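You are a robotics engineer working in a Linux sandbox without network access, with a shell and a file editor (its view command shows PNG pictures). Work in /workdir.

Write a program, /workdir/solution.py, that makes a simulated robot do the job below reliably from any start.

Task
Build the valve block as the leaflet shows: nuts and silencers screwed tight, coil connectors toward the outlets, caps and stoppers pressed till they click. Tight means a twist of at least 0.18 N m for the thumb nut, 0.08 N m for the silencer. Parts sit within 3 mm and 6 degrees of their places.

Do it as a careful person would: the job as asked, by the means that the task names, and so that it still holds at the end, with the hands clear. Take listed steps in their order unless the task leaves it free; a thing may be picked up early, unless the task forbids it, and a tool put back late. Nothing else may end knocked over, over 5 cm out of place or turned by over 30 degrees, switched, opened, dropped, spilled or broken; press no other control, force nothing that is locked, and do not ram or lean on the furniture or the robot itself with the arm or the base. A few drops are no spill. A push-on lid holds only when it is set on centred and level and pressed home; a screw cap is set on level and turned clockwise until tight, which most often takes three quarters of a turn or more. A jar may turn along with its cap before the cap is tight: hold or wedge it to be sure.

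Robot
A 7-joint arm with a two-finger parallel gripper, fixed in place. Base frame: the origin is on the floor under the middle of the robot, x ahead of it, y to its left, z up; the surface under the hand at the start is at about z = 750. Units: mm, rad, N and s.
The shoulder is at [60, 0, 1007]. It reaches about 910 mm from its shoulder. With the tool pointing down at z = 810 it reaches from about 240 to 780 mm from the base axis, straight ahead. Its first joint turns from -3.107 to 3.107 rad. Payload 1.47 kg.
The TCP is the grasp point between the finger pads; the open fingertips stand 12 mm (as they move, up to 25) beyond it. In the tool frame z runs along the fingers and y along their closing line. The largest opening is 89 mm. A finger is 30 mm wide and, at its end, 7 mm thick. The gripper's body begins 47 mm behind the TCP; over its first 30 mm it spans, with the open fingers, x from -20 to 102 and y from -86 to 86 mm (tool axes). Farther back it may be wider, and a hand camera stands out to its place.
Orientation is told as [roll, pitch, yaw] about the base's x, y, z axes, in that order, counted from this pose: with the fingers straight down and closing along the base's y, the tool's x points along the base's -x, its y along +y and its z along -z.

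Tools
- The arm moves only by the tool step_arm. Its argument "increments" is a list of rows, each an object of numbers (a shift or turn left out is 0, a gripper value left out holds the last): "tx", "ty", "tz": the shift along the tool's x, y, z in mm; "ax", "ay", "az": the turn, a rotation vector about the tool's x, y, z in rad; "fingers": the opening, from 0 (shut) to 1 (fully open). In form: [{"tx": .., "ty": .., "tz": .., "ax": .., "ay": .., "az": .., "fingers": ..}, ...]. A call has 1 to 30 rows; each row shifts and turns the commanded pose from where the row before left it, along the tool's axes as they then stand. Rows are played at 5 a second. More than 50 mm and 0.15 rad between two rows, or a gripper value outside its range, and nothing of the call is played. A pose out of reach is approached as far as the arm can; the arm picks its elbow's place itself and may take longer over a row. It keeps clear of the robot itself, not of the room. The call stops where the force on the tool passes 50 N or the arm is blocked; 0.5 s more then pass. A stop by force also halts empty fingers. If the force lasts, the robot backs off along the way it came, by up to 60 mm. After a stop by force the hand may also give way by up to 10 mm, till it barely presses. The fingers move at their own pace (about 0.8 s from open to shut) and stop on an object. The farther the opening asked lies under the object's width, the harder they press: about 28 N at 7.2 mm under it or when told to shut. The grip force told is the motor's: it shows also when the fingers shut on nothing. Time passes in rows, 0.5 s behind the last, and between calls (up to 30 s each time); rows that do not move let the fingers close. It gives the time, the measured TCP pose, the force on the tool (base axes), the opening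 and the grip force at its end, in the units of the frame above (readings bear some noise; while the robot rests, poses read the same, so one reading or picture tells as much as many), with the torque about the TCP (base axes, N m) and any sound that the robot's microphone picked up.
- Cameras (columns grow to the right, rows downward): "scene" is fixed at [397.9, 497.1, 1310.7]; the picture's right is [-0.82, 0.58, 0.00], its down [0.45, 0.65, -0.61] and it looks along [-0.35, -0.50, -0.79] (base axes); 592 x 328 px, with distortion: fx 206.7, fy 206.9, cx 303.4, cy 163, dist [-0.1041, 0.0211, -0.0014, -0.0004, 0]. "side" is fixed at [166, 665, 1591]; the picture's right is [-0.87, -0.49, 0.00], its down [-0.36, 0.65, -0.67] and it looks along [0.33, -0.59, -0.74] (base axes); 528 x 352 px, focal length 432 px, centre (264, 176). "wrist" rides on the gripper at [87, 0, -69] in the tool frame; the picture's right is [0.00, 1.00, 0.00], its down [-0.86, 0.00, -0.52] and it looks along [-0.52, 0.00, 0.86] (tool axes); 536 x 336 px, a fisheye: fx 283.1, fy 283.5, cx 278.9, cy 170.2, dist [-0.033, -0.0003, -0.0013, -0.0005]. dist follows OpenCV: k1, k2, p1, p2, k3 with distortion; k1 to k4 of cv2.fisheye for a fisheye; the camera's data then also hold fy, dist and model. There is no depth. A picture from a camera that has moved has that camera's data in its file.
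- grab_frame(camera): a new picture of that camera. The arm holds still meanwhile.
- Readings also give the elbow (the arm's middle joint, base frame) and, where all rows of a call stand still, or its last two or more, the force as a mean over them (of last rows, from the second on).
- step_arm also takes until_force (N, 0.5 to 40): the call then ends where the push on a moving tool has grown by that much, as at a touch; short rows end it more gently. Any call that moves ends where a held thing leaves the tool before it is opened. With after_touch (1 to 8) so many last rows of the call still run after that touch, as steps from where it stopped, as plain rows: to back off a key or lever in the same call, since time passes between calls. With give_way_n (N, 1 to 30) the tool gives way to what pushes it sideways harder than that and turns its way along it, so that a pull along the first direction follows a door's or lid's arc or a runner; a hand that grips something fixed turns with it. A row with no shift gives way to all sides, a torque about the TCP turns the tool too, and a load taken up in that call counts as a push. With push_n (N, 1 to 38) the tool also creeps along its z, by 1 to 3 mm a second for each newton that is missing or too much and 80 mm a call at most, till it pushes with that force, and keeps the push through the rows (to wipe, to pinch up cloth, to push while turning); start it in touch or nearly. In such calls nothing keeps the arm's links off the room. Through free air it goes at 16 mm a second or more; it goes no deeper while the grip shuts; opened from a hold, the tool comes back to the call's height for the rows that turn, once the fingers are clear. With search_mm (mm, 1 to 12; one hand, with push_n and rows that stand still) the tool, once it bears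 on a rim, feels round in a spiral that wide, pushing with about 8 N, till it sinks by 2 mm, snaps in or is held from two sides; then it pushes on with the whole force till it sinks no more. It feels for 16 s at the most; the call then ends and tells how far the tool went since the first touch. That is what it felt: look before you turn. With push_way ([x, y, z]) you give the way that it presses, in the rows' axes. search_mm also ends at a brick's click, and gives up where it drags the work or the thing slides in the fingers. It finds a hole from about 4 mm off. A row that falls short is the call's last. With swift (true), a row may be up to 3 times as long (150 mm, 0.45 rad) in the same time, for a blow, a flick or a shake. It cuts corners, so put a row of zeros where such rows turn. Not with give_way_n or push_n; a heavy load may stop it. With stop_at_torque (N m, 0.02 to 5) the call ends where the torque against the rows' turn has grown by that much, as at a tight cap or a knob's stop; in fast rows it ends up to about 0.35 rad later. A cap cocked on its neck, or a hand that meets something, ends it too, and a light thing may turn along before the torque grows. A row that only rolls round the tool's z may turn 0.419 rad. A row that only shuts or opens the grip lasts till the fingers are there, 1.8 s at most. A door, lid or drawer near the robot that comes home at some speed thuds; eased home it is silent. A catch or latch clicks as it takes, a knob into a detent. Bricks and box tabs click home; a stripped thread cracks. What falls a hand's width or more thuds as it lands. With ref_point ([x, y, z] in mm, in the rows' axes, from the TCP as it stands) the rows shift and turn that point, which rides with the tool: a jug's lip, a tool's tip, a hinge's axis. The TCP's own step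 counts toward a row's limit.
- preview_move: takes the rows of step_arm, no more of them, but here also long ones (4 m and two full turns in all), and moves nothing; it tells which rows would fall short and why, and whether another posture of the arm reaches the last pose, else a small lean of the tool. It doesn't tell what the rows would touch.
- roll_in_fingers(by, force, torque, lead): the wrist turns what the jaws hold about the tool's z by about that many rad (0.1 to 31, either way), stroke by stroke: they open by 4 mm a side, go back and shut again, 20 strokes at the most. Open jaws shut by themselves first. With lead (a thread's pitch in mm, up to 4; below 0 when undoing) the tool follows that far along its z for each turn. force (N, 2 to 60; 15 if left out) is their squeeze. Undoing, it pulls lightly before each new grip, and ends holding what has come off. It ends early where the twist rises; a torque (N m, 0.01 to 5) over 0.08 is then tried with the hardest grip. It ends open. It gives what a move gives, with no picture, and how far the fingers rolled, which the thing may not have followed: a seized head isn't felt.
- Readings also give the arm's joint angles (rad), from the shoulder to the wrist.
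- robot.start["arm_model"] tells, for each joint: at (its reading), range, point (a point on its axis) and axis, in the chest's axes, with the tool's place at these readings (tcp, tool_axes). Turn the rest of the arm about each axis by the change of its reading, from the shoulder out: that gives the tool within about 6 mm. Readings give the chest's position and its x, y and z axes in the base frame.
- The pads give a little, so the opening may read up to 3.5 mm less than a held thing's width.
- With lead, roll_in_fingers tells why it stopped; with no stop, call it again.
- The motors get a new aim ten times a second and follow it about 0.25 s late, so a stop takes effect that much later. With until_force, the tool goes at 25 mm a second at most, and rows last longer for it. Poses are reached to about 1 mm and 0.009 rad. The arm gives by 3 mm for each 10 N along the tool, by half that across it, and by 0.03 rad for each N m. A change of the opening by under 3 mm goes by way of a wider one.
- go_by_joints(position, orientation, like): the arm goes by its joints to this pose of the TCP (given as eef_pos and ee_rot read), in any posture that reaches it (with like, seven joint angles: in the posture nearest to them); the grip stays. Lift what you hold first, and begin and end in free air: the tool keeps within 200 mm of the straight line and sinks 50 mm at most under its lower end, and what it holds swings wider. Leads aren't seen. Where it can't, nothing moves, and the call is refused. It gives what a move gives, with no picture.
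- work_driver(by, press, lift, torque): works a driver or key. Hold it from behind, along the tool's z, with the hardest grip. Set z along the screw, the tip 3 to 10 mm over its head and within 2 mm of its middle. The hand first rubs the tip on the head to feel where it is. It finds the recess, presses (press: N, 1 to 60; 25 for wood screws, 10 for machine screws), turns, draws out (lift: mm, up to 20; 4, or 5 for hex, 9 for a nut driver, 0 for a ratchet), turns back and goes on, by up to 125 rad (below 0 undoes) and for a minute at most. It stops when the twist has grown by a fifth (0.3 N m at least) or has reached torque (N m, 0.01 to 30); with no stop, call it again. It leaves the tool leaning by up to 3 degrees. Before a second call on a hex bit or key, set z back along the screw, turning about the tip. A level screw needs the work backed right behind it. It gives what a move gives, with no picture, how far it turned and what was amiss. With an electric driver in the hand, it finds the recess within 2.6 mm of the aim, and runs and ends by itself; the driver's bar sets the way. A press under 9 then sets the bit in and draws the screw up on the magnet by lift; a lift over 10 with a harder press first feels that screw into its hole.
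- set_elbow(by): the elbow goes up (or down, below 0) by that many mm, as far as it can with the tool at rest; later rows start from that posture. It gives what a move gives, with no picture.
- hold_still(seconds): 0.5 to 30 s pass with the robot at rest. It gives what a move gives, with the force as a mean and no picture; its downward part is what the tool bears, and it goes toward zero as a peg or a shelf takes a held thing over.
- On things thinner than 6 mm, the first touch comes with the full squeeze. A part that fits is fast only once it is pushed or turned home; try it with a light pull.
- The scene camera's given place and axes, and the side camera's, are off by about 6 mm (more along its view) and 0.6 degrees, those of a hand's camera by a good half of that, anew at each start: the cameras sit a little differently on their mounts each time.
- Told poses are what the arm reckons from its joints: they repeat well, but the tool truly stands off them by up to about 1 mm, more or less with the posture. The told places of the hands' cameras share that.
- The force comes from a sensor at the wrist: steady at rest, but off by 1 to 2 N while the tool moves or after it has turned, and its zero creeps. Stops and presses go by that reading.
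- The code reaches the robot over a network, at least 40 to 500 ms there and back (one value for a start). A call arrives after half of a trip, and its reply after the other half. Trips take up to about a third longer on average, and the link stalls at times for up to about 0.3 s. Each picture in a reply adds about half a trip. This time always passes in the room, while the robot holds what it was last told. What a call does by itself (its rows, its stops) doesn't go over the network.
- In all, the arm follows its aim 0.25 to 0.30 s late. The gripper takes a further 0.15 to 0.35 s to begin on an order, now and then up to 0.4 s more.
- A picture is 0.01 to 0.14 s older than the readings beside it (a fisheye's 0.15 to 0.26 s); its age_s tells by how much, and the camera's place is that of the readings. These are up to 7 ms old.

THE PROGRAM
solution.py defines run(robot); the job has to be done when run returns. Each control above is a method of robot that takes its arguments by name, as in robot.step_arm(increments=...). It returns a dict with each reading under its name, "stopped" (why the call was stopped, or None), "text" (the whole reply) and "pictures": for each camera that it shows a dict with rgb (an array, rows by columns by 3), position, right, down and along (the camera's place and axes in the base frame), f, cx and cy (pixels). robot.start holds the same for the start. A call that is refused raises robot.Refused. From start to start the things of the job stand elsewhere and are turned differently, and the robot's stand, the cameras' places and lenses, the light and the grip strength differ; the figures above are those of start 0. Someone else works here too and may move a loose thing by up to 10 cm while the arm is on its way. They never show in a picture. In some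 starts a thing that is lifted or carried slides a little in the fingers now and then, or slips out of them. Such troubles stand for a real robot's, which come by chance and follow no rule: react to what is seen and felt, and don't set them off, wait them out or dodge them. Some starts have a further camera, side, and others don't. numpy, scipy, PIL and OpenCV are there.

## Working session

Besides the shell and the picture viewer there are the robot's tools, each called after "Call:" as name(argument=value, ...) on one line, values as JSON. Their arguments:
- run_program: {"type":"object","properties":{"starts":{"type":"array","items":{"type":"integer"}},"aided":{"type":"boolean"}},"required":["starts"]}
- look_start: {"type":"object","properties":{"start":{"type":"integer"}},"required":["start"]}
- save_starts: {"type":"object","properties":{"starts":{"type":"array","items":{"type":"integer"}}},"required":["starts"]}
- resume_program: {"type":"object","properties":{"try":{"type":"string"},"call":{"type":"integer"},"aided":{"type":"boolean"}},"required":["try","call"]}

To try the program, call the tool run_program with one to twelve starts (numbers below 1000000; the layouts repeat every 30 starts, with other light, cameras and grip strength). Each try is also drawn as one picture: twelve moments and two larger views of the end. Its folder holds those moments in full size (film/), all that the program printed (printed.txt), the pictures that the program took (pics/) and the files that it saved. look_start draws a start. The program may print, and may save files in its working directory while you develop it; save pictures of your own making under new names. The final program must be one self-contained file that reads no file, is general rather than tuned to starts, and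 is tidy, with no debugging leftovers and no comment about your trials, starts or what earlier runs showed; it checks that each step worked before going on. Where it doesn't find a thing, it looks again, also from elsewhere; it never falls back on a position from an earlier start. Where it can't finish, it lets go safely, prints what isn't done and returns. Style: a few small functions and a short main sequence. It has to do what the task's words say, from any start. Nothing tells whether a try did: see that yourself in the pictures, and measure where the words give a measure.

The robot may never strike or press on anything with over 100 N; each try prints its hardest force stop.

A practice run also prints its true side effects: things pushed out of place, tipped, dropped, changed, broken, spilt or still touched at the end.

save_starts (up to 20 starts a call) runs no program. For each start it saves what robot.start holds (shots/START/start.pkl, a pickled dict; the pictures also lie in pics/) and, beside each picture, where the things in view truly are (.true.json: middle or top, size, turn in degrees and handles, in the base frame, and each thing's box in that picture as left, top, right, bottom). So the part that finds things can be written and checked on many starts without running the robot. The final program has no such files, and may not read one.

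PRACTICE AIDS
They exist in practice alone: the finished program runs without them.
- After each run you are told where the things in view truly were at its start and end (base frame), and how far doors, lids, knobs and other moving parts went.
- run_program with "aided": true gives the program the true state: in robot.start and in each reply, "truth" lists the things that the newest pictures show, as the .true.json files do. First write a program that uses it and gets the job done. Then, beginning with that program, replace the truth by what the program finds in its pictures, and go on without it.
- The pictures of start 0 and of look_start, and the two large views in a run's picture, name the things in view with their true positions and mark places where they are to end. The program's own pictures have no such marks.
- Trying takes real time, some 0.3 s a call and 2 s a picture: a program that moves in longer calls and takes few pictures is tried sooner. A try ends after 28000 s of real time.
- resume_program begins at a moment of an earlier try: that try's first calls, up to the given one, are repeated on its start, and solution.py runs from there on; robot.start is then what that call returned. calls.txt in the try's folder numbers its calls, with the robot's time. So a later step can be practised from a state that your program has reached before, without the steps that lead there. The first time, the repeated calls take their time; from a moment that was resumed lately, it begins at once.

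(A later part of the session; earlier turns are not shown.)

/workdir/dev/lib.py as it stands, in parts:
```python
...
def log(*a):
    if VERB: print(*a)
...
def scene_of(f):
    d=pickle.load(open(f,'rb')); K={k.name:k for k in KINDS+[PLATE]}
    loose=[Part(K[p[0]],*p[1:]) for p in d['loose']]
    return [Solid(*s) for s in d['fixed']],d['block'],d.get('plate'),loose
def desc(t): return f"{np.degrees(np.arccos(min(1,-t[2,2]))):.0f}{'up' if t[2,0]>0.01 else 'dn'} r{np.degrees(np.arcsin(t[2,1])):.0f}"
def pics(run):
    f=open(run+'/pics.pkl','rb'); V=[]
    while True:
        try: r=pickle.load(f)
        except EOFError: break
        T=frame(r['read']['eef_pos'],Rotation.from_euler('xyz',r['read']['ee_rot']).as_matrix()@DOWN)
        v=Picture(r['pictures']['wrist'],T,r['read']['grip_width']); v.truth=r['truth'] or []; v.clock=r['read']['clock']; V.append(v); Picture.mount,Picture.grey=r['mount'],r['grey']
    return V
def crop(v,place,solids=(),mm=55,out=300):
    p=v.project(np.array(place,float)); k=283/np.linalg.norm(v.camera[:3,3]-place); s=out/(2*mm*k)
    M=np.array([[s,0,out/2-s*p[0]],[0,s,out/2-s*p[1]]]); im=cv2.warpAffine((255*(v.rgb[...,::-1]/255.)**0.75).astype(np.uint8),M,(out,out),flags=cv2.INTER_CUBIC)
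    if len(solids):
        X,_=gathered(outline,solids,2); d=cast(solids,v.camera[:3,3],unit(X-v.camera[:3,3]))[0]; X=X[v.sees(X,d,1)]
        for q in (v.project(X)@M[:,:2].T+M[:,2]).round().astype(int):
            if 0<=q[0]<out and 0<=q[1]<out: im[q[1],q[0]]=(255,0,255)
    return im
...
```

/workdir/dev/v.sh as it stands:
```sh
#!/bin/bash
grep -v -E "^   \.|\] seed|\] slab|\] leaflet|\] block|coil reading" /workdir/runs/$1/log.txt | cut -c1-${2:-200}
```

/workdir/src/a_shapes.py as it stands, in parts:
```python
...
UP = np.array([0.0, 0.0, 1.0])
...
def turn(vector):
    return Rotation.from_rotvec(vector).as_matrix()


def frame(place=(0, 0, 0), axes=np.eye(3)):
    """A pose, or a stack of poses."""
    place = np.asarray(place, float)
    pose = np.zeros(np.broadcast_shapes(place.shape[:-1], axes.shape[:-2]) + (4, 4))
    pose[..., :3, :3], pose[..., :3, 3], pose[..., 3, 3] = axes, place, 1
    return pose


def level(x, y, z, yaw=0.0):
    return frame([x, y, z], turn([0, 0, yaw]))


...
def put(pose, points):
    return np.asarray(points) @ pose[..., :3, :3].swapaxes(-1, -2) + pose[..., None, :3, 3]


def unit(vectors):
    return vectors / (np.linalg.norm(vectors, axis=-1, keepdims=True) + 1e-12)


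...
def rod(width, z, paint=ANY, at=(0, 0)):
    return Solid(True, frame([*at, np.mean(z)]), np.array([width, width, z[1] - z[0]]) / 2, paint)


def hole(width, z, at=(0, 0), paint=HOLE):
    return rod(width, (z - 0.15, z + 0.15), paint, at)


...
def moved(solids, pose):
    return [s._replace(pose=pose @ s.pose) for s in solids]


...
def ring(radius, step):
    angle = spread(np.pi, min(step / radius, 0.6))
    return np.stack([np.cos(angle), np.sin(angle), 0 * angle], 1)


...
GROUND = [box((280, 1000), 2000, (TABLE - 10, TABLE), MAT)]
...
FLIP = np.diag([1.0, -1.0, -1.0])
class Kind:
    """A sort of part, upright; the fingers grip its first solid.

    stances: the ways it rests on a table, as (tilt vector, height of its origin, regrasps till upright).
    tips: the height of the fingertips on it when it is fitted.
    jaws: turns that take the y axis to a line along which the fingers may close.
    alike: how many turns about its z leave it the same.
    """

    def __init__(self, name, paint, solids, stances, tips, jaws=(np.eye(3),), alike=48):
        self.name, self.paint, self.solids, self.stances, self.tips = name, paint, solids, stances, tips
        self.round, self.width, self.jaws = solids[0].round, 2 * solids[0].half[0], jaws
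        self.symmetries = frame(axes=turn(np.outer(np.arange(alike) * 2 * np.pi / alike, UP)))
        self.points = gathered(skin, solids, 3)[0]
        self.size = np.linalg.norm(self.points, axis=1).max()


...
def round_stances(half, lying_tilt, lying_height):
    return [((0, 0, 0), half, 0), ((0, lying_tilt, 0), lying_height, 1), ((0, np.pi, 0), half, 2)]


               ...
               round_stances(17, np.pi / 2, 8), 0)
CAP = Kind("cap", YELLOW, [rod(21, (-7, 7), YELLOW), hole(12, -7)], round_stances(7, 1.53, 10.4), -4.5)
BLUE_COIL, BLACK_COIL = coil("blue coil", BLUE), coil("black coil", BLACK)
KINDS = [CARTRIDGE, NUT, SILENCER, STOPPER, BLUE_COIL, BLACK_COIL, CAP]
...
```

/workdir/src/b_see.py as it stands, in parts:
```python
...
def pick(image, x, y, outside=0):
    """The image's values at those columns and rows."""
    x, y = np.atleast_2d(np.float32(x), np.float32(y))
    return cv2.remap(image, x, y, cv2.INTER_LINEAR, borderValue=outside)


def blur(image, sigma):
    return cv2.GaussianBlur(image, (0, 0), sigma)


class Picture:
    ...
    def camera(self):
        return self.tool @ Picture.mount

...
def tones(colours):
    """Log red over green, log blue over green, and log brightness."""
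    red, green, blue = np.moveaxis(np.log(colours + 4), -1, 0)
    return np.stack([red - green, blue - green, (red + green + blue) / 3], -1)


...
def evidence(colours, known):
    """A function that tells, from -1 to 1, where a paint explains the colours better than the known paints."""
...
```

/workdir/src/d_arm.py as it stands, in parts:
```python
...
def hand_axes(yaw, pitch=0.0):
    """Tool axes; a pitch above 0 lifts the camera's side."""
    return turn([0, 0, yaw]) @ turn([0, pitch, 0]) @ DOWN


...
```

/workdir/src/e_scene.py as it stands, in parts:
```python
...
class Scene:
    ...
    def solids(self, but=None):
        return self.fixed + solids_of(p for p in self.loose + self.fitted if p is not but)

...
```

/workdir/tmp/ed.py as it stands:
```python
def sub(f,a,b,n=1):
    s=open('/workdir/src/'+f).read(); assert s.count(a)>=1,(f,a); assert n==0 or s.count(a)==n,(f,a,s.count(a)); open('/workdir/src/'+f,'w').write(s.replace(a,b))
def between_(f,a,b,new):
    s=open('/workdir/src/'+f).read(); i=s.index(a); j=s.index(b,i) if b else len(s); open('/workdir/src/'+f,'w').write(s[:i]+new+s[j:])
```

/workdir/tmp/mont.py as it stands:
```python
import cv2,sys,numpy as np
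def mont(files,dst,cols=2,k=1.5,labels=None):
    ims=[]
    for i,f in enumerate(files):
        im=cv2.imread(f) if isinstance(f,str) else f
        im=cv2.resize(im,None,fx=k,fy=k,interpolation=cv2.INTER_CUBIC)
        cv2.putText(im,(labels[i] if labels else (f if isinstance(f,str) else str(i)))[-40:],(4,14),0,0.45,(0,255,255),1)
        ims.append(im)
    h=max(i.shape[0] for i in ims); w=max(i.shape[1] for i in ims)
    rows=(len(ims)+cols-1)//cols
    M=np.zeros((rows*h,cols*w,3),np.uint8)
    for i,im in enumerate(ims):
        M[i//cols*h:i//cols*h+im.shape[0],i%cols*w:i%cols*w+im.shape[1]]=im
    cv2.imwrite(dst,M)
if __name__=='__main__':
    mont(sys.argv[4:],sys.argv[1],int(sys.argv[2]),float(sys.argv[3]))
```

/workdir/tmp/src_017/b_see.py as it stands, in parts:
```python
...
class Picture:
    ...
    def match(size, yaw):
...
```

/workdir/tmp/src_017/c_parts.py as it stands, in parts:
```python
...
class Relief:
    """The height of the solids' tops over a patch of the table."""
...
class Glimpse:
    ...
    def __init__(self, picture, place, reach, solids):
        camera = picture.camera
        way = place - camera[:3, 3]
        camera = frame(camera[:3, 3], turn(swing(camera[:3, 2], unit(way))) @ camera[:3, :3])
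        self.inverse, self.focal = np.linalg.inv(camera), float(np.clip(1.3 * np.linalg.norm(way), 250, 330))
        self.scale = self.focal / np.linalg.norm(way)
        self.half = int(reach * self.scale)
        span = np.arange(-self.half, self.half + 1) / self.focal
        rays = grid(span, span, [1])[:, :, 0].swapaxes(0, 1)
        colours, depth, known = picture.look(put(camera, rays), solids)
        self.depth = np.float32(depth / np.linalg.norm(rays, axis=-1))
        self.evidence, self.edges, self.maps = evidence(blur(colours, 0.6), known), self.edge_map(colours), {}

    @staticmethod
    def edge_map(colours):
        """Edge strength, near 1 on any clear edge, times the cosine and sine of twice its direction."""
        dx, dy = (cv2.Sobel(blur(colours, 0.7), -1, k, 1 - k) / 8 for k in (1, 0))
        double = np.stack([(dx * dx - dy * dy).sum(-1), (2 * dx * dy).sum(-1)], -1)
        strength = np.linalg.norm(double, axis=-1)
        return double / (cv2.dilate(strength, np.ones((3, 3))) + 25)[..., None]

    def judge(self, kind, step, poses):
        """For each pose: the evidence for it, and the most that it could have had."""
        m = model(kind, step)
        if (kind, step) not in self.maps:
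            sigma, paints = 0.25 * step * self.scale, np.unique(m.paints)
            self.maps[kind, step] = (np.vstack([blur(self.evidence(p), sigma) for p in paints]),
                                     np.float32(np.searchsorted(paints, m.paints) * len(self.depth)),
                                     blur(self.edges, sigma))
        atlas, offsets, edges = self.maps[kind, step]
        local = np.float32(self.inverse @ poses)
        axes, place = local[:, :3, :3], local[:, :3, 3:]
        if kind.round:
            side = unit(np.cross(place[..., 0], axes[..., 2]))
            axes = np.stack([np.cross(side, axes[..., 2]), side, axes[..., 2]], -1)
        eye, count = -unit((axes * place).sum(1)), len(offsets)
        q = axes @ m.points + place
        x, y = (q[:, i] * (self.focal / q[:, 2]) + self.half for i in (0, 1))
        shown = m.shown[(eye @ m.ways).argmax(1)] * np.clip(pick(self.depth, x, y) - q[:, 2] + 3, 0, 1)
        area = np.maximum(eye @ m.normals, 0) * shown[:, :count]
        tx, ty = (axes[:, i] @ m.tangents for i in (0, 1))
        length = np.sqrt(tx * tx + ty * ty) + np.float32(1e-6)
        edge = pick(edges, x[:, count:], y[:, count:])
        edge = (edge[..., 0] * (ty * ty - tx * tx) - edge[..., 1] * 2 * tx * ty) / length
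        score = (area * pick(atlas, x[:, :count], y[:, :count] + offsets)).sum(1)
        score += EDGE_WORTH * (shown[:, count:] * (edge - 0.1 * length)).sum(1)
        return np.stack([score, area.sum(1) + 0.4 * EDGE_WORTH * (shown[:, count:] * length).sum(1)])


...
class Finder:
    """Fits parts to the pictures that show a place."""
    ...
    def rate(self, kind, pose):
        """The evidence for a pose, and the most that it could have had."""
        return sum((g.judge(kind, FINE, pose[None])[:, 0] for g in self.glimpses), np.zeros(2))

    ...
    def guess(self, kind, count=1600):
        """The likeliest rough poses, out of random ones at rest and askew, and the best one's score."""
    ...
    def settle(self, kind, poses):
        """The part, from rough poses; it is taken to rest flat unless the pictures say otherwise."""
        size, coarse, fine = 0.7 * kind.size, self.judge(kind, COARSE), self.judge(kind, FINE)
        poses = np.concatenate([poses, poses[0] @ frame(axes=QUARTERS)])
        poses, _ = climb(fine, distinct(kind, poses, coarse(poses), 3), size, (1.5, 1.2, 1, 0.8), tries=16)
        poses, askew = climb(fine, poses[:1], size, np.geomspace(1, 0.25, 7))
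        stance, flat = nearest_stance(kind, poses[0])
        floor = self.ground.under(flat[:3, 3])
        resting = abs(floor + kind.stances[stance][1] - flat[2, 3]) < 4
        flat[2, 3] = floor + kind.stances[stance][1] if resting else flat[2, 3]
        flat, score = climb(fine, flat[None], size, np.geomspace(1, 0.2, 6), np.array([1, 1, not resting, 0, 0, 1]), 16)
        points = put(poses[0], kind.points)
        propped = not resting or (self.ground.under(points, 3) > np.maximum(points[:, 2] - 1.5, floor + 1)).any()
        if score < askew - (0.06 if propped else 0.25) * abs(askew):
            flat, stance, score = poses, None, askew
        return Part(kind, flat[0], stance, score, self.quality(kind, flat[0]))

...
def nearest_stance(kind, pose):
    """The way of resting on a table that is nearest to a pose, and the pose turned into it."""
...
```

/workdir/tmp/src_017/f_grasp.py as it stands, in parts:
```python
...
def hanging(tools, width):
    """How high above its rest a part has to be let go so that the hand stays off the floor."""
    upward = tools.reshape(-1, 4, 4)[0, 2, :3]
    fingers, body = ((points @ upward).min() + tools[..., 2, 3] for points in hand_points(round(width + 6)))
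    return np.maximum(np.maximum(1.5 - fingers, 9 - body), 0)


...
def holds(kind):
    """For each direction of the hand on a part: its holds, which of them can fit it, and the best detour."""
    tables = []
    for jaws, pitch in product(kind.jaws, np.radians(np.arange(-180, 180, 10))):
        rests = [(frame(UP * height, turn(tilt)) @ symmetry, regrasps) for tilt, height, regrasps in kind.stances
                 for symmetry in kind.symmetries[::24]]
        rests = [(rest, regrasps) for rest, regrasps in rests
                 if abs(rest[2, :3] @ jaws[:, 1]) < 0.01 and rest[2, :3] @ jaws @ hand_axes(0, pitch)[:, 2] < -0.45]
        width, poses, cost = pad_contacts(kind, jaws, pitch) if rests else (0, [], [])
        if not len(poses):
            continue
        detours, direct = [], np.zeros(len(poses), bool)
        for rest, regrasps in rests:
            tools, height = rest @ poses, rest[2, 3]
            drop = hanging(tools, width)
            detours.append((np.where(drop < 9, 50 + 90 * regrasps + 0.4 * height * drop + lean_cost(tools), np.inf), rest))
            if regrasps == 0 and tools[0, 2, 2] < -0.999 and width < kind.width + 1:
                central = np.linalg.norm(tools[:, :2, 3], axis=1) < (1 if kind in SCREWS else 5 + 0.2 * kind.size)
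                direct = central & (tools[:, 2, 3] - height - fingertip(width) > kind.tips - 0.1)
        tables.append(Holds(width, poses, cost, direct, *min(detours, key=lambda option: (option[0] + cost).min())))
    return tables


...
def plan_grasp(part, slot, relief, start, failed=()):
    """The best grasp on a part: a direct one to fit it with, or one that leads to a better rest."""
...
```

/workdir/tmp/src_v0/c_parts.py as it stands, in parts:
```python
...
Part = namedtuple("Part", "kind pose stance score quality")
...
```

Call:
run_program(starts=[17], aided=true)

```text
start 17: the program ran to its end; ended at 949 s after 633 calls; force stops 0; side effects: none; picture: runs/018_start17/film.png
truly, at the start (base frame, mm): valve cartridge middle [731.0, 245.0, 784.0], turned -27.0 degrees; solenoid coil middle [446.0, -202.0, 765.0], turned -46.0 degrees; valve cartridge middle [346.0, 92.0, 784.0], turned -1.0 degrees; solenoid coil middle [717.0, -158.0, 765.0], turned 130.0 degrees; valve cartridge middle [741.0, 432.0, 784.0], turned 55.0 degrees; solenoid coil middle [670.0, -285.0, 781.0], turned -58.0 degrees; valve cartridge middle [454.0, 469.0, 784.0], turned -138.0 degrees; solenoid coil middle [533.0, -358.0, 765.0], turned 105.0 degrees; retaining plate middle [663.0, 129.0, 769.0], turned -90.0 degrees; coil cap middle [736.0, -243.0, 757.0], turned -111.0 degrees; coil cap middle [421.0, -109.0, 757.0], turned 42.0 degrees; coil cap middle [462.0, 17.0, 757.0], turned 55.0 degrees; coil cap middle [702.0, -49.0, 757.0], turned -78.0 degrees; thumb nut middle [522.0, 435.0, 782.0], turned -90.0 degrees; silencer middle [567.0, 577.0, 768.0], turned 131.0 degrees; test port stopper middle [800.0, 366.0, 767.0], turned 97.0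 degrees
truly, at the end (base frame, mm): valve cartridge middle [731.0, 245.0, 784.0], turned -27.0 degrees; solenoid coil middle [446.0, -202.0, 765.0], turned -46.0 degrees; valve cartridge middle [346.0, 92.0, 784.0], turned -1.0 degrees; solenoid coil middle [717.0, -158.0, 765.0], turned 130.0 degrees; valve cartridge middle [741.0, 432.0, 784.0], turned 55.0 degrees; solenoid coil middle [670.0, -285.0, 781.0], turned -58.0 degrees; valve cartridge middle [454.0, 469.0, 784.0], turned -138.0 degrees; solenoid coil middle [533.0, -358.0, 765.0], turned 105.0 degrees; retaining plate middle [663.0, 129.0, 769.0], turned -90.0 degrees; coil cap middle [736.0, -243.0, 757.0], turned -111.0 degrees; coil cap middle [431.0, 163.0, 760.0], turned 146.0 degrees; coil cap middle [435.0, 96.0, 760.0], turned -119.0 degrees; coil cap middle [702.0, -49.0, 757.0], turned -78.0 degrees; thumb nut middle [522.0, 435.0, 782.0], turned -90.0 degrees; silencer middle [567.0, 577.0, 768.0], turned 131.0 degrees; test port stopper middle [800.0, 366.0, 767.0], turned 97.0 degrees
```

```bash
cd /workdir; dev/v.sh 018_start17 140 | grep -E "EXP|refit|rest|TROUBLE|straighten|preview" | sed -E 's/ stretch.*//' | head -110
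```

```text
[0] straighten [ 1.5 -0.6 -1.   2.  -0.5  1.5 -2.5]
[72] refit cap [462.59  16.6  757.  ] moved [ 0.38 -0.23  0.  ] st 0 q 0.769 TRUE coil cap [462.0, 17.0, 757.0] y55.0 t0
[72] EXP stance 0 goal 2 tilt 1.35
[83] rest [390.   360.52 761.78] lean -17.349 drop 0.605
[96] straighten [-0.1  0.4  1.   2.  -0.3  1.   0.9]
[114] refit cap [392.25 366.02 760.4 ] moved [ 2.25  5.5  -1.38] st 1 q 0.669 TRUE coil cap [392.0, 366.0, 760.0] y-78.0 t90
[114] EXP stance 1 goal 2 tilt 1.35
[126] rest [430.   200.52 757.  ] lean -30.0 drop 8.157
[152] refit cap [434.05 201.02 757.  ] moved [4.05 0.5  0.  ] st 2 q 0.776 TRUE coil cap [433.0, 201.0, 757.0] y-137.0 t180
[152] EXP stance 2 goal 0 tilt 1.8
[162] rest [390.   280.52 761.82] lean -16.868 drop 0.652
[187] refit cap [397.75 279.58 760.4 ] moved [ 7.75 -0.94 -1.42] st 1 q 0.616 TRUE coil cap [397.0, 280.0, 760.0] y-119.0 t85
[187] EXP stance 1 goal 0 tilt 1.8
[199] rest [350.   440.52 757.  ] lean 60.0 drop 8.928
[215] refit cap [343.63 446.63 757.  ] moved [-6.37  6.1   0.  ] st 2 q 0.764 TRUE coil cap [343.0, 447.0, 757.0] y-174.0 t180
[215] EXP stance 2 goal 0 tilt 1.9
[225] rest [430.   100.52 762.2 ] lean -11.138 drop 0.0
[249] refit cap [435.74  95.96 760.4 ] moved [ 5.74 -4.57 -1.8 ] st 1 q 0.646 TRUE coil cap [435.0, 96.0, 760.0] y-119.0 t85
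[249] EXP stance 1 goal 0 tilt 1.9
[253] TROUBLE a cap was moved
[285] refit cap [396.88 285.74 760.4 ] moved [-0.87  6.16  0.  ] st 1 q -0.586 TRUE none
[285] TROUBLE a cap is no longer where it was
[319] refit cap [344.28 446.94 760.4 ] moved [0.64 0.32 3.4 ] st 1 q -0.585 TRUE none
[319] TROUBLE a cap is no longer where it was
[319] straighten [ 0.1  0.3  1.   2.1 -0.5  1.  -0.7]
[346] refit cap [ 421.03 -109.26  757.  ] moved [-0.09 -0.22  0.  ] st 0 q 0.769 TRUE coil cap [421.0, -109.0, 757.0] y42.0 t0
[346] EXP stance 0 goal 2 tilt 1.35
[346] straighten [ 0.6  0.2 -1.   2.2  0.4  0.9  0.9]
[360] rest [410.   340.52 761.78] lean -17.349 drop 0.0
[386] refit cap [413.23 339.17 760.4 ] moved [ 3.23 -1.36 -1.38] st 1 q 0.642 TRUE coil cap [413.0, 339.0, 760.0] y56.0 t90
[386] EXP stance 1 goal 2 tilt 1.35
[396] rest [350.   400.52 757.  ] lean -40.0 drop 8.95
[422] refit cap [344.31 401.39 757.  ] moved [-5.69  0.87  0.  ] st 0 q 0.765 TRUE coil cap [344.0, 401.0, 757.0] y90.0 t0
[422] EXP stance 0 goal 2 tilt 1.35
[431] rest [410.   220.52 761.78] lean -17.349 drop 1.222
[457] refit cap [412.54 218.96 760.4 ] moved [ 2.54 -1.56 -1.38] st 1 q 0.65 TRUE coil cap [412.0, 219.0, 760.0] y57.0 t90
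[457] EXP stance 1 goal 2 tilt 1.35
[469] rest [370.   280.52 757.  ] lean -30.0 drop 8.414
[494] refit cap [369.07 278.45 757.  ] moved [-0.93 -2.07  0.  ] st 2 q 0.777 TRUE coil cap [369.0, 278.0, 757.0] y25.0 t180
[494] EXP stance 2 goal 0 tilt 1.8
[504] rest [410.   340.52 761.82] lean -16.868 drop 0.401
[531] refit cap [415.84 341.39 760.4 ] moved [ 5.84  0.87 -1.42] st 1 q 0.61 TRUE coil cap [415.0, 342.0, 760.0] y-79.0 t85
[531] EXP stance 1 goal 0 tilt 1.8
[531] straighten [ 2.2 -0.2 -1.5  2.4 -0.5  0.7 -1.8]
[546] rest [350.   480.52 757.  ] lean 60.0 drop 9.526
[562] refit cap [350.68 482.09 757.  ] moved [0.68 1.57 0.  ] st 2 q 0.751 TRUE coil cap [350.0, 482.0, 757.0] y-80.0 t180
[562] EXP stance 2 goal 0 tilt 1.7
[573] rest [430.     0.52 761.31] lean -22.597 drop 3.46
[584] straighten [ 1.3  0.3 -1.1  2.3  0.   1.  -0.8]
[602] refit cap [433.43   3.91 760.4 ] moved [ 3.43  3.39 -0.91] st 1 q 0.644 TRUE coil cap [432.0, 4.0, 760.0] y-34.0 t85
[602] EXP stance 1 goal 0 tilt 1.7
[612] rest [ 370.   -259.48  757.  ] lean 60.0 drop 9.626
[628] refit cap [ 364.97 -263.69  757.  ] moved [-5.03 -4.21  0.  ] st 2 q 0.779 TRUE coil cap [365.0, -263.0, 757.0] y-43.0 t180
[628] EXP stance 2 goal 0 tilt 1.9
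[638] rest [350.   180.52 762.2 ] lean -11.138 drop 0.0
[664] refit cap [358.13 178.21 760.4 ] moved [ 8.13 -2.32 -1.8 ] st 1 q 0.652 TRUE coil cap [358.0, 178.0, 760.0] y-78.0 t90
[664] EXP stance 1 goal 0 tilt 1.9
[673] rest [ 370.   -179.48  762.2 ] lean 18.862 drop 0.092
[684] straighten [ 0.1 -0.1 -0.7  2.6  0.4  0.7 -2. ]
[703] refit cap [ 372.02 -171.47  760.4 ] moved [ 2.02  8.01 -1.8 ] st 1 q 0.644 TRUE coil cap [372.0, -171.0, 760.0] y-35.0 t90
[703] EXP stance 1 goal 0 tilt 1.9
[712] rest [350.   340.52 757.  ] lean -30.0 drop 7.816
[724] straighten [-0.4  0.2  1.1  2.5  0.9  0.4  1.3]
[735] refit cap [348.43 341.03 757.  ] moved [-1.57  0.51  0.  ] st 2 q 0.737 TRUE coil cap [348.0, 341.0, 757.0] y5.0 t180
[735] EXP stance 2 goal 0 tilt 1.8
[744] rest [350.   560.52 761.82] lean -16.868 drop 0.309
[767] refit cap [352.8  558.66 760.4 ] moved [ 2.8  -1.86 -1.42] st 1 q 0.631 TRUE coil cap [352.0, 559.0, 760.0] y78.0 t90
[767] EXP stance 1 goal 0 tilt 1.8
[776] rest [410.   400.52 757.  ] lean 60.0 drop 8.754
[792] refit cap [404.16 405.82 757.  ] moved [-5.84  5.3   0.  ] st 2 q 0.76 TRUE coil cap [404.0, 406.0, 757.0] y34.0 t180
[792] EXP stance 2 goal 0 tilt 1.7
[802] rest [410.   340.52 761.31] lean -22.597 drop 3.554
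[828] refit cap [411.94 338.59 760.4 ] moved [ 1.94 -1.93 -0.91] st 1 q 0.655 TRUE coil cap [411.0, 339.0, 760.0] y56.0 t90
[828] EXP stance 1 goal 0 tilt 1.7
[841] rest [370.   -59.48 757.  ] lean -30.0 drop 8.25
[852] straighten [ 0.7  0.3 -1.   2.3  0.4  1.3 -0. ]
[864] refit cap [374.5  -59.95 757.  ] moved [ 4.5  -0.47  0.  ] st 0 q 0.714 TRUE coil cap [374.0, -60.0, 757.0] y90.0 t0
[864] EXP stance 0 goal 2 tilt 1.35
[874] rest [430.   160.52 761.78] lean -17.349 drop 1.486
[901] refit cap [431.69 162.8  760.4 ] moved [ 1.69  2.28 -1.38] st 1 q 0.643 TRUE coil cap [431.0, 163.0, 760.0] y146.0 t90
[901] EXP stance 1 goal 2 tilt 1.35
[906] TROUBLE a cap was moved
[930] straighten [ 0.8  0.4 -0.9  2.   0.8  1.2 -2.4]
[944] refit cap [435.99  96.05 760.4 ] moved [0.25 0.1  0.  ] st 1 q 0.685 TRUE coil cap [435.0, 96.0, 760.0] y-119.0 t85
[944] EXP stance 1 goal 2 tilt 1.35
[947] TROUBLE a cap was moved
```

```bash
cd /workdir; cat > tmp/c1.py <<'E'
exec(open('/workdir/dev/lib.py').read())
run='runs/018_start17'; V=pics(run); fixed,block,_,loose=scene_of(run+'/s0.pkl')
ims=[]
for t,at in ((187,(397.7,279.6)),(386,(413.2,339.2)),(531,(415.8,341.4)),(703,(372,-171.5)),(767,(352.8,558.7)),(828,(411.9,338.6))):
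    P=[v for v in V if v.clock<=t+0.6][-4:]; at=np.r_[at,760.4]
    F=Finder(P,at,fixed); part=F.settle(CAP,F.guess(CAP)[0]); flip=part.pose@frame(axes=FLIP)
    tr=min(P[-1].truth,key=lambda x:np.linalg.norm(np.array(x['centre'])-at))
    print(t,part.pose[:3,2],round(np.degrees(np.arctan2(part.pose[1,2],part.pose[0,2]))),F.rate(CAP,part.pose),F.rate(CAP,flip),tr)
    ims+=[crop(v,at,moved(CAP.solids[1:],part.pose),mm=22,out=150) for v in P]
mont(ims,'tmp/a.png',8,1)
E
python3 tmp/c1.py | cut -c1-260
```

```text
187 [ 0.81 -0.58  0.04] -35 [1642.25 2474.49] [1674.08 2392.  ] {'name': 'coil cap', 'centre': [397.0, 280.0, 760.0], 'size': [21.0, 21.0, 14.0], 'yaw': -119.0, 'tilt': 85, 'foot_top_z': [745.0, 776.0]}
386 [ 0.82 -0.57  0.04] -35 [1673.06 2458.85] [1688.18 2455.15] {'name': 'coil cap', 'centre': [413.0, 339.0, 760.0], 'size': [21.0, 21.0, 14.0], 'yaw': 56.0, 'tilt': 90, 'foot_top_z': [746.0, 775.0]}
531 [0.98 0.18 0.04] 10 [1631.78 2464.74] [1619.42 2384.02] {'name': 'coil cap', 'centre': [415.0, 342.0, 760.0], 'size': [21.0, 21.0, 14.0], 'yaw': -79.0, 'tilt': 85, 'foot_top_z': [749.0, 771.0]}
703 [-0.57 -0.82  0.04] -125 [1759.71 2454.11] [1765.5 2550.4] {'name': 'coil cap', 'centre': [372.0, -171.0, 760.0], 'size': [21.0, 21.0, 14.0], 'yaw': -35.0, 'tilt': 90, 'foot_top_z': [748.0, 773.0]}
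767 [ 0.98 -0.21  0.04] -12 [1626.21 2381.27] [1593.83 2417.12] {'name': 'coil cap', 'centre': [352.0, 559.0, 760.0], 'size': [21.0, 21.0, 14.0], 'yaw': 78.0, 'tilt': 90, 'foot_top_z': [746.0, 775.0]}
828 [-0.83  0.56  0.04] 146 [1741.61 2445.23] [1676.07 2486.25] {'name': 'coil cap', 'centre': [411.0, 339.0, 760.0], 'size': [21.0, 21.0, 14.0], 'yaw': 56.0, 'tilt': 90, 'foot_top_z': [746.0, 775.0]}
```

View /workdir/tmp/a.png

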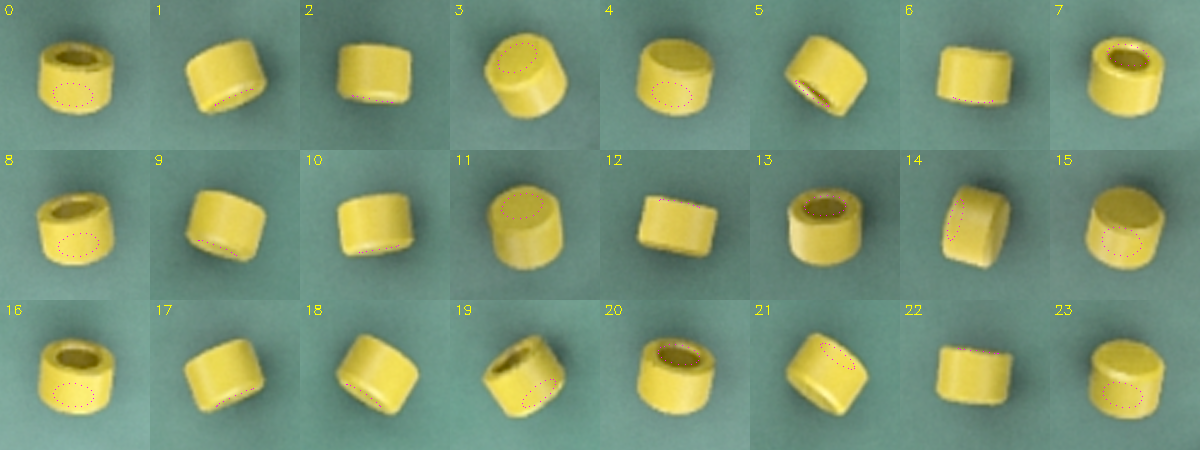

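```bash
cd /workdir; python3 - <<'E'
exec(open('/workdir/tmp/ed.py').read())
sub('c_parts.py','''        self.evidence, self.edges, self.maps = evidence(blur(colours, 0.6), known), self.edge_map(colours), {}
''','''        self.evidence, self.edges, self.maps = evidence(blur(colours, 0.6), known), self.edge_map(colours), {}
        self.brightness = tones(colours)[..., 2]
''')
sub('c_parts.py','''    def judge(self, kind, step, poses):
''','''    def hollowness(self, pose):
        """Above 0 if the lower end of a cap in that pose shows a dark middle, below 0 if it shows none."""
        local = self.inverse @ pose
        q = put(local, ring(1, 1) * [[[2.5]], [[8.3]]] - 7 * UP)
        x, y = (q[..., i] * self.focal / q[..., 2] + self.half for i in (0, 1))
        middle, rim = pick(self.brightness, x, y).mean(1)
        shown = max(unit(local[:3, 3]) @ local[:3, 2] - 0.2, 0) * np.mean(pick(self.depth, x, y) > q[..., 2] - 3)
        return shown * (rim - middle - 0.25)

    def judge(self, kind, step, poses):
''')
sub('c_parts.py','''        stance, flat = nearest_stance(kind, poses[0])
''','''        if kind is CAP:
            poses = max(poses, poses @ frame(axes=FLIP), key=lambda p: sum(g.hollowness(p[0]) for g in self.glimpses))
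        stance, flat = nearest_stance(kind, poses[0])
''')
sub('a_shapes.py','''hole(12, -7)], round_stances(7, 1.53, 10.4), -4.5)''','''hole(12, -7)],
           round_stances(7, 1.53, 10.4) + [((0, 1.83, 0), 12, 1)], -4.5)  # let go overturned, it drops onto its side''')
E
cat > tmp/c1.py <<'E'
exec(open('/workdir/dev/lib.py').read())
import re
ims=[]
for run in ('runs/018_start17','runs/017_start123','runs/017_start136'):
  V=pics(run); fixed,block,_,loose=scene_of(run+'/s0.pkl'); n=0
  for l in open(run+'/log.txt'):
    m=re.match(r'\[(\d+)\] refit cap \[(.*?)\].* st (\d).*TRUE coil cap.* t(\d+)',l)
    if not m: continue
    t,at=int(m[1]),np.array(m[2].split(),float)
    P=[v for v in V if v.clock<=t+0.6][-(4 if m[3]=='1' else 2):]
    F=Finder(P,at,fixed); part=F.settle(CAP,F.guess(CAP)[0]); flip=part.pose@frame(axes=FLIP)
    H=[sum(g.hollowness(p) for g in F.glimpses) for p in (part.pose,flip)]
    print(f"{t}:t{m[4]} st{part.stance} {H[0]:.2f} {H[1]:.2f} q{part.quality:.2f}",end=' | ')
    if m[3]=='1': ims.append(crop(max(P,key=lambda v:abs(unit(v.camera[:3,3]-at)@part.pose[:3,2])),at,moved(CAP.solids[1:],part.pose)+moved([rod(.1,(-7,7))],part.pose),mm=18,out=130))
  print()
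mont(ims,'tmp/a.png',9,1)
E
python3 tmp/c1.py
```

```text
72:t0 st0 0.00 -0.31 q0.77 | 114:t90 st1 0.27 -0.07 q0.67 | 152:t180 st2 1.77 0.00 q0.74 | 187:t85 st1 0.07 -0.10 q0.66 | 215:t180 st2 1.64 0.00 q0.77 | 249:t85 st1 0.02 -0.11 q0.65 | 346:t0 st0 0.00 -0.33 q0.76 | 386:t90 st1 0.12 -0.05 q0.63 | 422:t0 st0 0.00 -0.30 q0.71 | 457:t90 st1 0.21 -0.03 q0.66 | 494:t180 st2 1.70 0.00 q0.73 | 531:t85 st1 -0.03 -0.11 q0.65 | 562:t180 st2 1.55 0.00 q0.75 | 602:t85 st1 0.00 -0.02 q0.70 | 628:t180 st2 1.58 0.00 q0.79 | 664:t90 st1 0.13 -0.04 q0.65 | 703:t90 st1 0.07 -0.11 q0.66 | 735:t180 st2 1.85 0.00 q0.74 | 767:t90 st1 0.07 -0.01 q0.60 | 792:t180 st2 1.53 0.00 q0.76 | 828:t90 st1 0.09 -0.09 q0.66 | 864:t0 st0 0.00 -0.29 q0.71 | 901:t90 st1 0.08 -0.03 q0.64 | 944:t85 st1 0.13 -0.08 q0.68 | 
1310:t85 st1 0.10 -0.04 q0.58 | 1341:t85 st1 0.37 -0.06 q0.64 | 1366:t0 st0 0.00 -0.26 q0.68 | 1399:t0 st0 0.00 -0.32 q0.65 | 1443:t180 st2 1.67 0.00 q0.69 | 1475:t180 st2 1.80 0.00 q0.67 | 1506:t180 st2 1.70 0.00 q0.66 | 1537:t180 st2 1.82 0.00 q0.69 | 1570:t180 st2 2.17 0.00 q0.68 | 1604:t90 st1 0.24 -0.01 q0.62 | 1630:t0 st0 0.00 -0.27 q0.69 | 1663:t0 st0 0.00 -0.25 q0.72 | 1698:t0 st0 0.00 -0.28 q0.72 | 
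```

```bash
cd /workdir; cat > tmp/c2.py <<'E'
exec(open('/workdir/dev/lib.py').read())
import re
for run in ('runs/018_start17','runs/017_start123'):
  V=pics(run); fixed,block,_,loose=scene_of(run+'/s0.pkl'); n=0
  for l in open(run+'/log.txt'):
    m=re.match(r'\[(\d+)\] refit cap \[(.*?)\].* st (1).*TRUE coil cap.* t(\d+)',l)
    if not m: continue
    t,at=int(m[1]),np.array(m[2].split(),float)
    P=[v for v in V if v.clock<=t+0.6][-4:]
    F=Finder(P,at,fixed); part=F.settle(CAP,F.guess(CAP)[0]); out=[]
    for pose in (part.pose,part.pose@frame(axes=FLIP)):
        o=''
        for g in F.glimpses:
            local=g.inverse@pose; f=unit(local[:3,3])@local[:3,2]
            if f<0.15: continue
            q=put(local,ring(1,1)*[[[3]],[[8]]]-7*UP); x,y=(q[...,i]*g.focal/q[...,2]+g.half for i in (0,1))
            mid,rim=pick(g.brightness,x,y)
            o+=f" f{f:.2f}:{rim.mean()-mid.mean():.2f}/{np.percentile(rim,70)-np.percentile(mid,30):.2f}"
        out.append(o)
    print(t,*out,sep=' |')
E
python3 tmp/c2.py
```

```text
114 | f0.57:0.86/1.20 | f0.55:0.08/0.12
187 | f0.48:0.42/0.61 | f0.20:0.03/0.07 f0.68:0.05/0.08
249 | f0.47:0.25/0.48 | f0.16:0.04/0.12 f0.31:0.02/0.08 f0.61:0.05/0.08
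386 | f0.19:-0.02/0.26 f0.51:0.53/0.82 | f0.55:0.11/0.14
457 | f0.60:0.71/0.97 | f0.56:0.13/0.16
531 | f0.48:0.07/0.28 | f0.17:0.02/0.05 f0.65:0.04/0.07
602 | f0.47:0.24/0.37 | f0.29:0.06/0.08
664 | f0.48:0.60/0.72 f0.25:0.32/0.63 | f0.38:0.02/0.11
703 | f0.50:0.41/0.57 | f0.27:0.01/0.12 f0.66:0.03/0.11
767 | f0.49:0.39/0.62 f0.28:0.40/0.65 | f0.17:-0.04/0.13 f0.24:-0.12/0.04
828 | f0.48:0.50/0.66 | f0.25:-0.01/0.03 f0.58:0.05/0.14
901 | f0.45:0.39/0.80 | f0.56:0.12/0.17
944 | f0.52:0.53/0.81 f0.15:-0.04/0.14 | f0.58:0.05/0.08
1310 | f0.48:0.58/1.14 | f0.24:0.09/0.20 f0.41:0.04/0.15
1341 | f0.17:-0.12/0.12 f0.58:1.20/1.45 | f0.57:0.04/0.11
1604 | f0.51:0.98/1.14 | f0.16:-0.10/-0.01 f0.66:0.18/0.17
```

```bash
cd /workdir; python3 - <<'E'
exec(open('/workdir/tmp/ed.py').read())
sub('c_parts.py','[[[2.5]], [[8.3]]]','[[[3]], [[8]]]')
sub('c_parts.py','pick(self.brightness, x, y).mean(1)\n','pick(self.brightness, x, y)\n')
sub('c_parts.py','(rim - middle - 0.25)','(np.percentile(rim, 70) - np.percentile(middle, 30) - 0.2)')
E
python3 tmp/c1.py | tr '|' '\n' | grep st1 | tr '\n' '|'; python3 - <<'E'
exec(open('/workdir/dev/lib.py').read())
G=list(GROUND); slot=level(566,0,830)
for name,pose,st in (('down',frame([480,100,757],turn([0,np.pi,0])),2),('side',frame([480,100,760.4],turn([0,0,1])@turn([0,1.53,0])),1),('far',frame([780,300,757]),0)):
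    g=plan_grasp(Part(CAP,pose,st),slot,Relief(G,pose[:3,3],330,1),frame([500,0,900],hand_axes(np.pi)))
    print(name,g.cost,desc(g.pose@g.hold),desc(g.rest@g.hold),np.degrees(np.arccos(g.rest[2,2])),hanging(g.rest@g.hold,g.width))
E
```

```text
 114:t90 st1 0.35 -0.03 q0.67 | 187:t85 st1 0.13 -0.06 q0.66 | 249:t85 st1 0.08 -0.06 q0.65 | 386:t90 st1 0.19 -0.02 q0.63 | 457:t90 st1 0.33 -0.02 q0.66 | 531:t85 st1 0.03 -0.06 q0.65 | 602:t85 st1 0.03 -0.01 q0.70 | 664:t90 st1 0.18 -0.02 q0.65 | 703:t90 st1 0.09 -0.05 q0.66 | 767:t90 st1 0.15 -0.01 q0.60 | 828:t90 st1 0.13 -0.02 q0.66 | 901:t90 st1 0.15 -0.01 q0.64 | 944:t85 st1 0.20 -0.05 q0.68 |1310:t85 st1 0.24 -0.02 q0.58 | 1341:t85 st1 0.47 -0.03 q0.64 | 1604:t90 st1 0.29 -0.02 q0.62 |down 185.22110090036983 60up r-0 15dn r0 104.85127650894066 0.0
side 123.67562061581862 58up r0 30dn r0 0.0 8.273844801732558
far 84.2948841539519 30up r0 30up r0 0.0 0.0
```

```bash
cd /workdir; python3 - <<'E'
exec(open('/workdir/tmp/ed.py').read())
sub('a_shapes.py','''hole(12, -7)],
           round_stances(7, 1.53, 10.4) + [((0, 1.83, 0), 12, 1)], -4.5)  # let go overturned, it drops onto its side''','''hole(12, -7)], round_stances(7, 1.53, 10.4), -4.5,
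           topples=[((0, 1.83, 0), 12, 1)])''')
sub('a_shapes.py','''    alike: how many turns about its z leave it the same.
''','''    alike: how many turns about its z leave it the same.
    topples: further stances to let it go in, from which it sinks into one of the others.
''')
sub('a_shapes.py','jaws=(np.eye(3),), alike=48):','jaws=(np.eye(3),), alike=48, topples=()):')
sub('a_shapes.py','self.round, self.width, self.jaws = solids[0].round, 2 * solids[0].half[0], jaws','self.round, self.width, self.jaws, self.topples = solids[0].round, 2 * solids[0].half[0], jaws, topples')
sub('f_grasp.py','''regrasps) for tilt, height, regrasps in kind.stances
                 for symmetry in kind.symmetries[::24]]''','''regrasps)
                 for tilt, height, regrasps in [*kind.stances, *kind.topples] for symmetry in kind.symmetries[::24]]''')
E
python3 dev/build.py
```

```text
1610 lines
```

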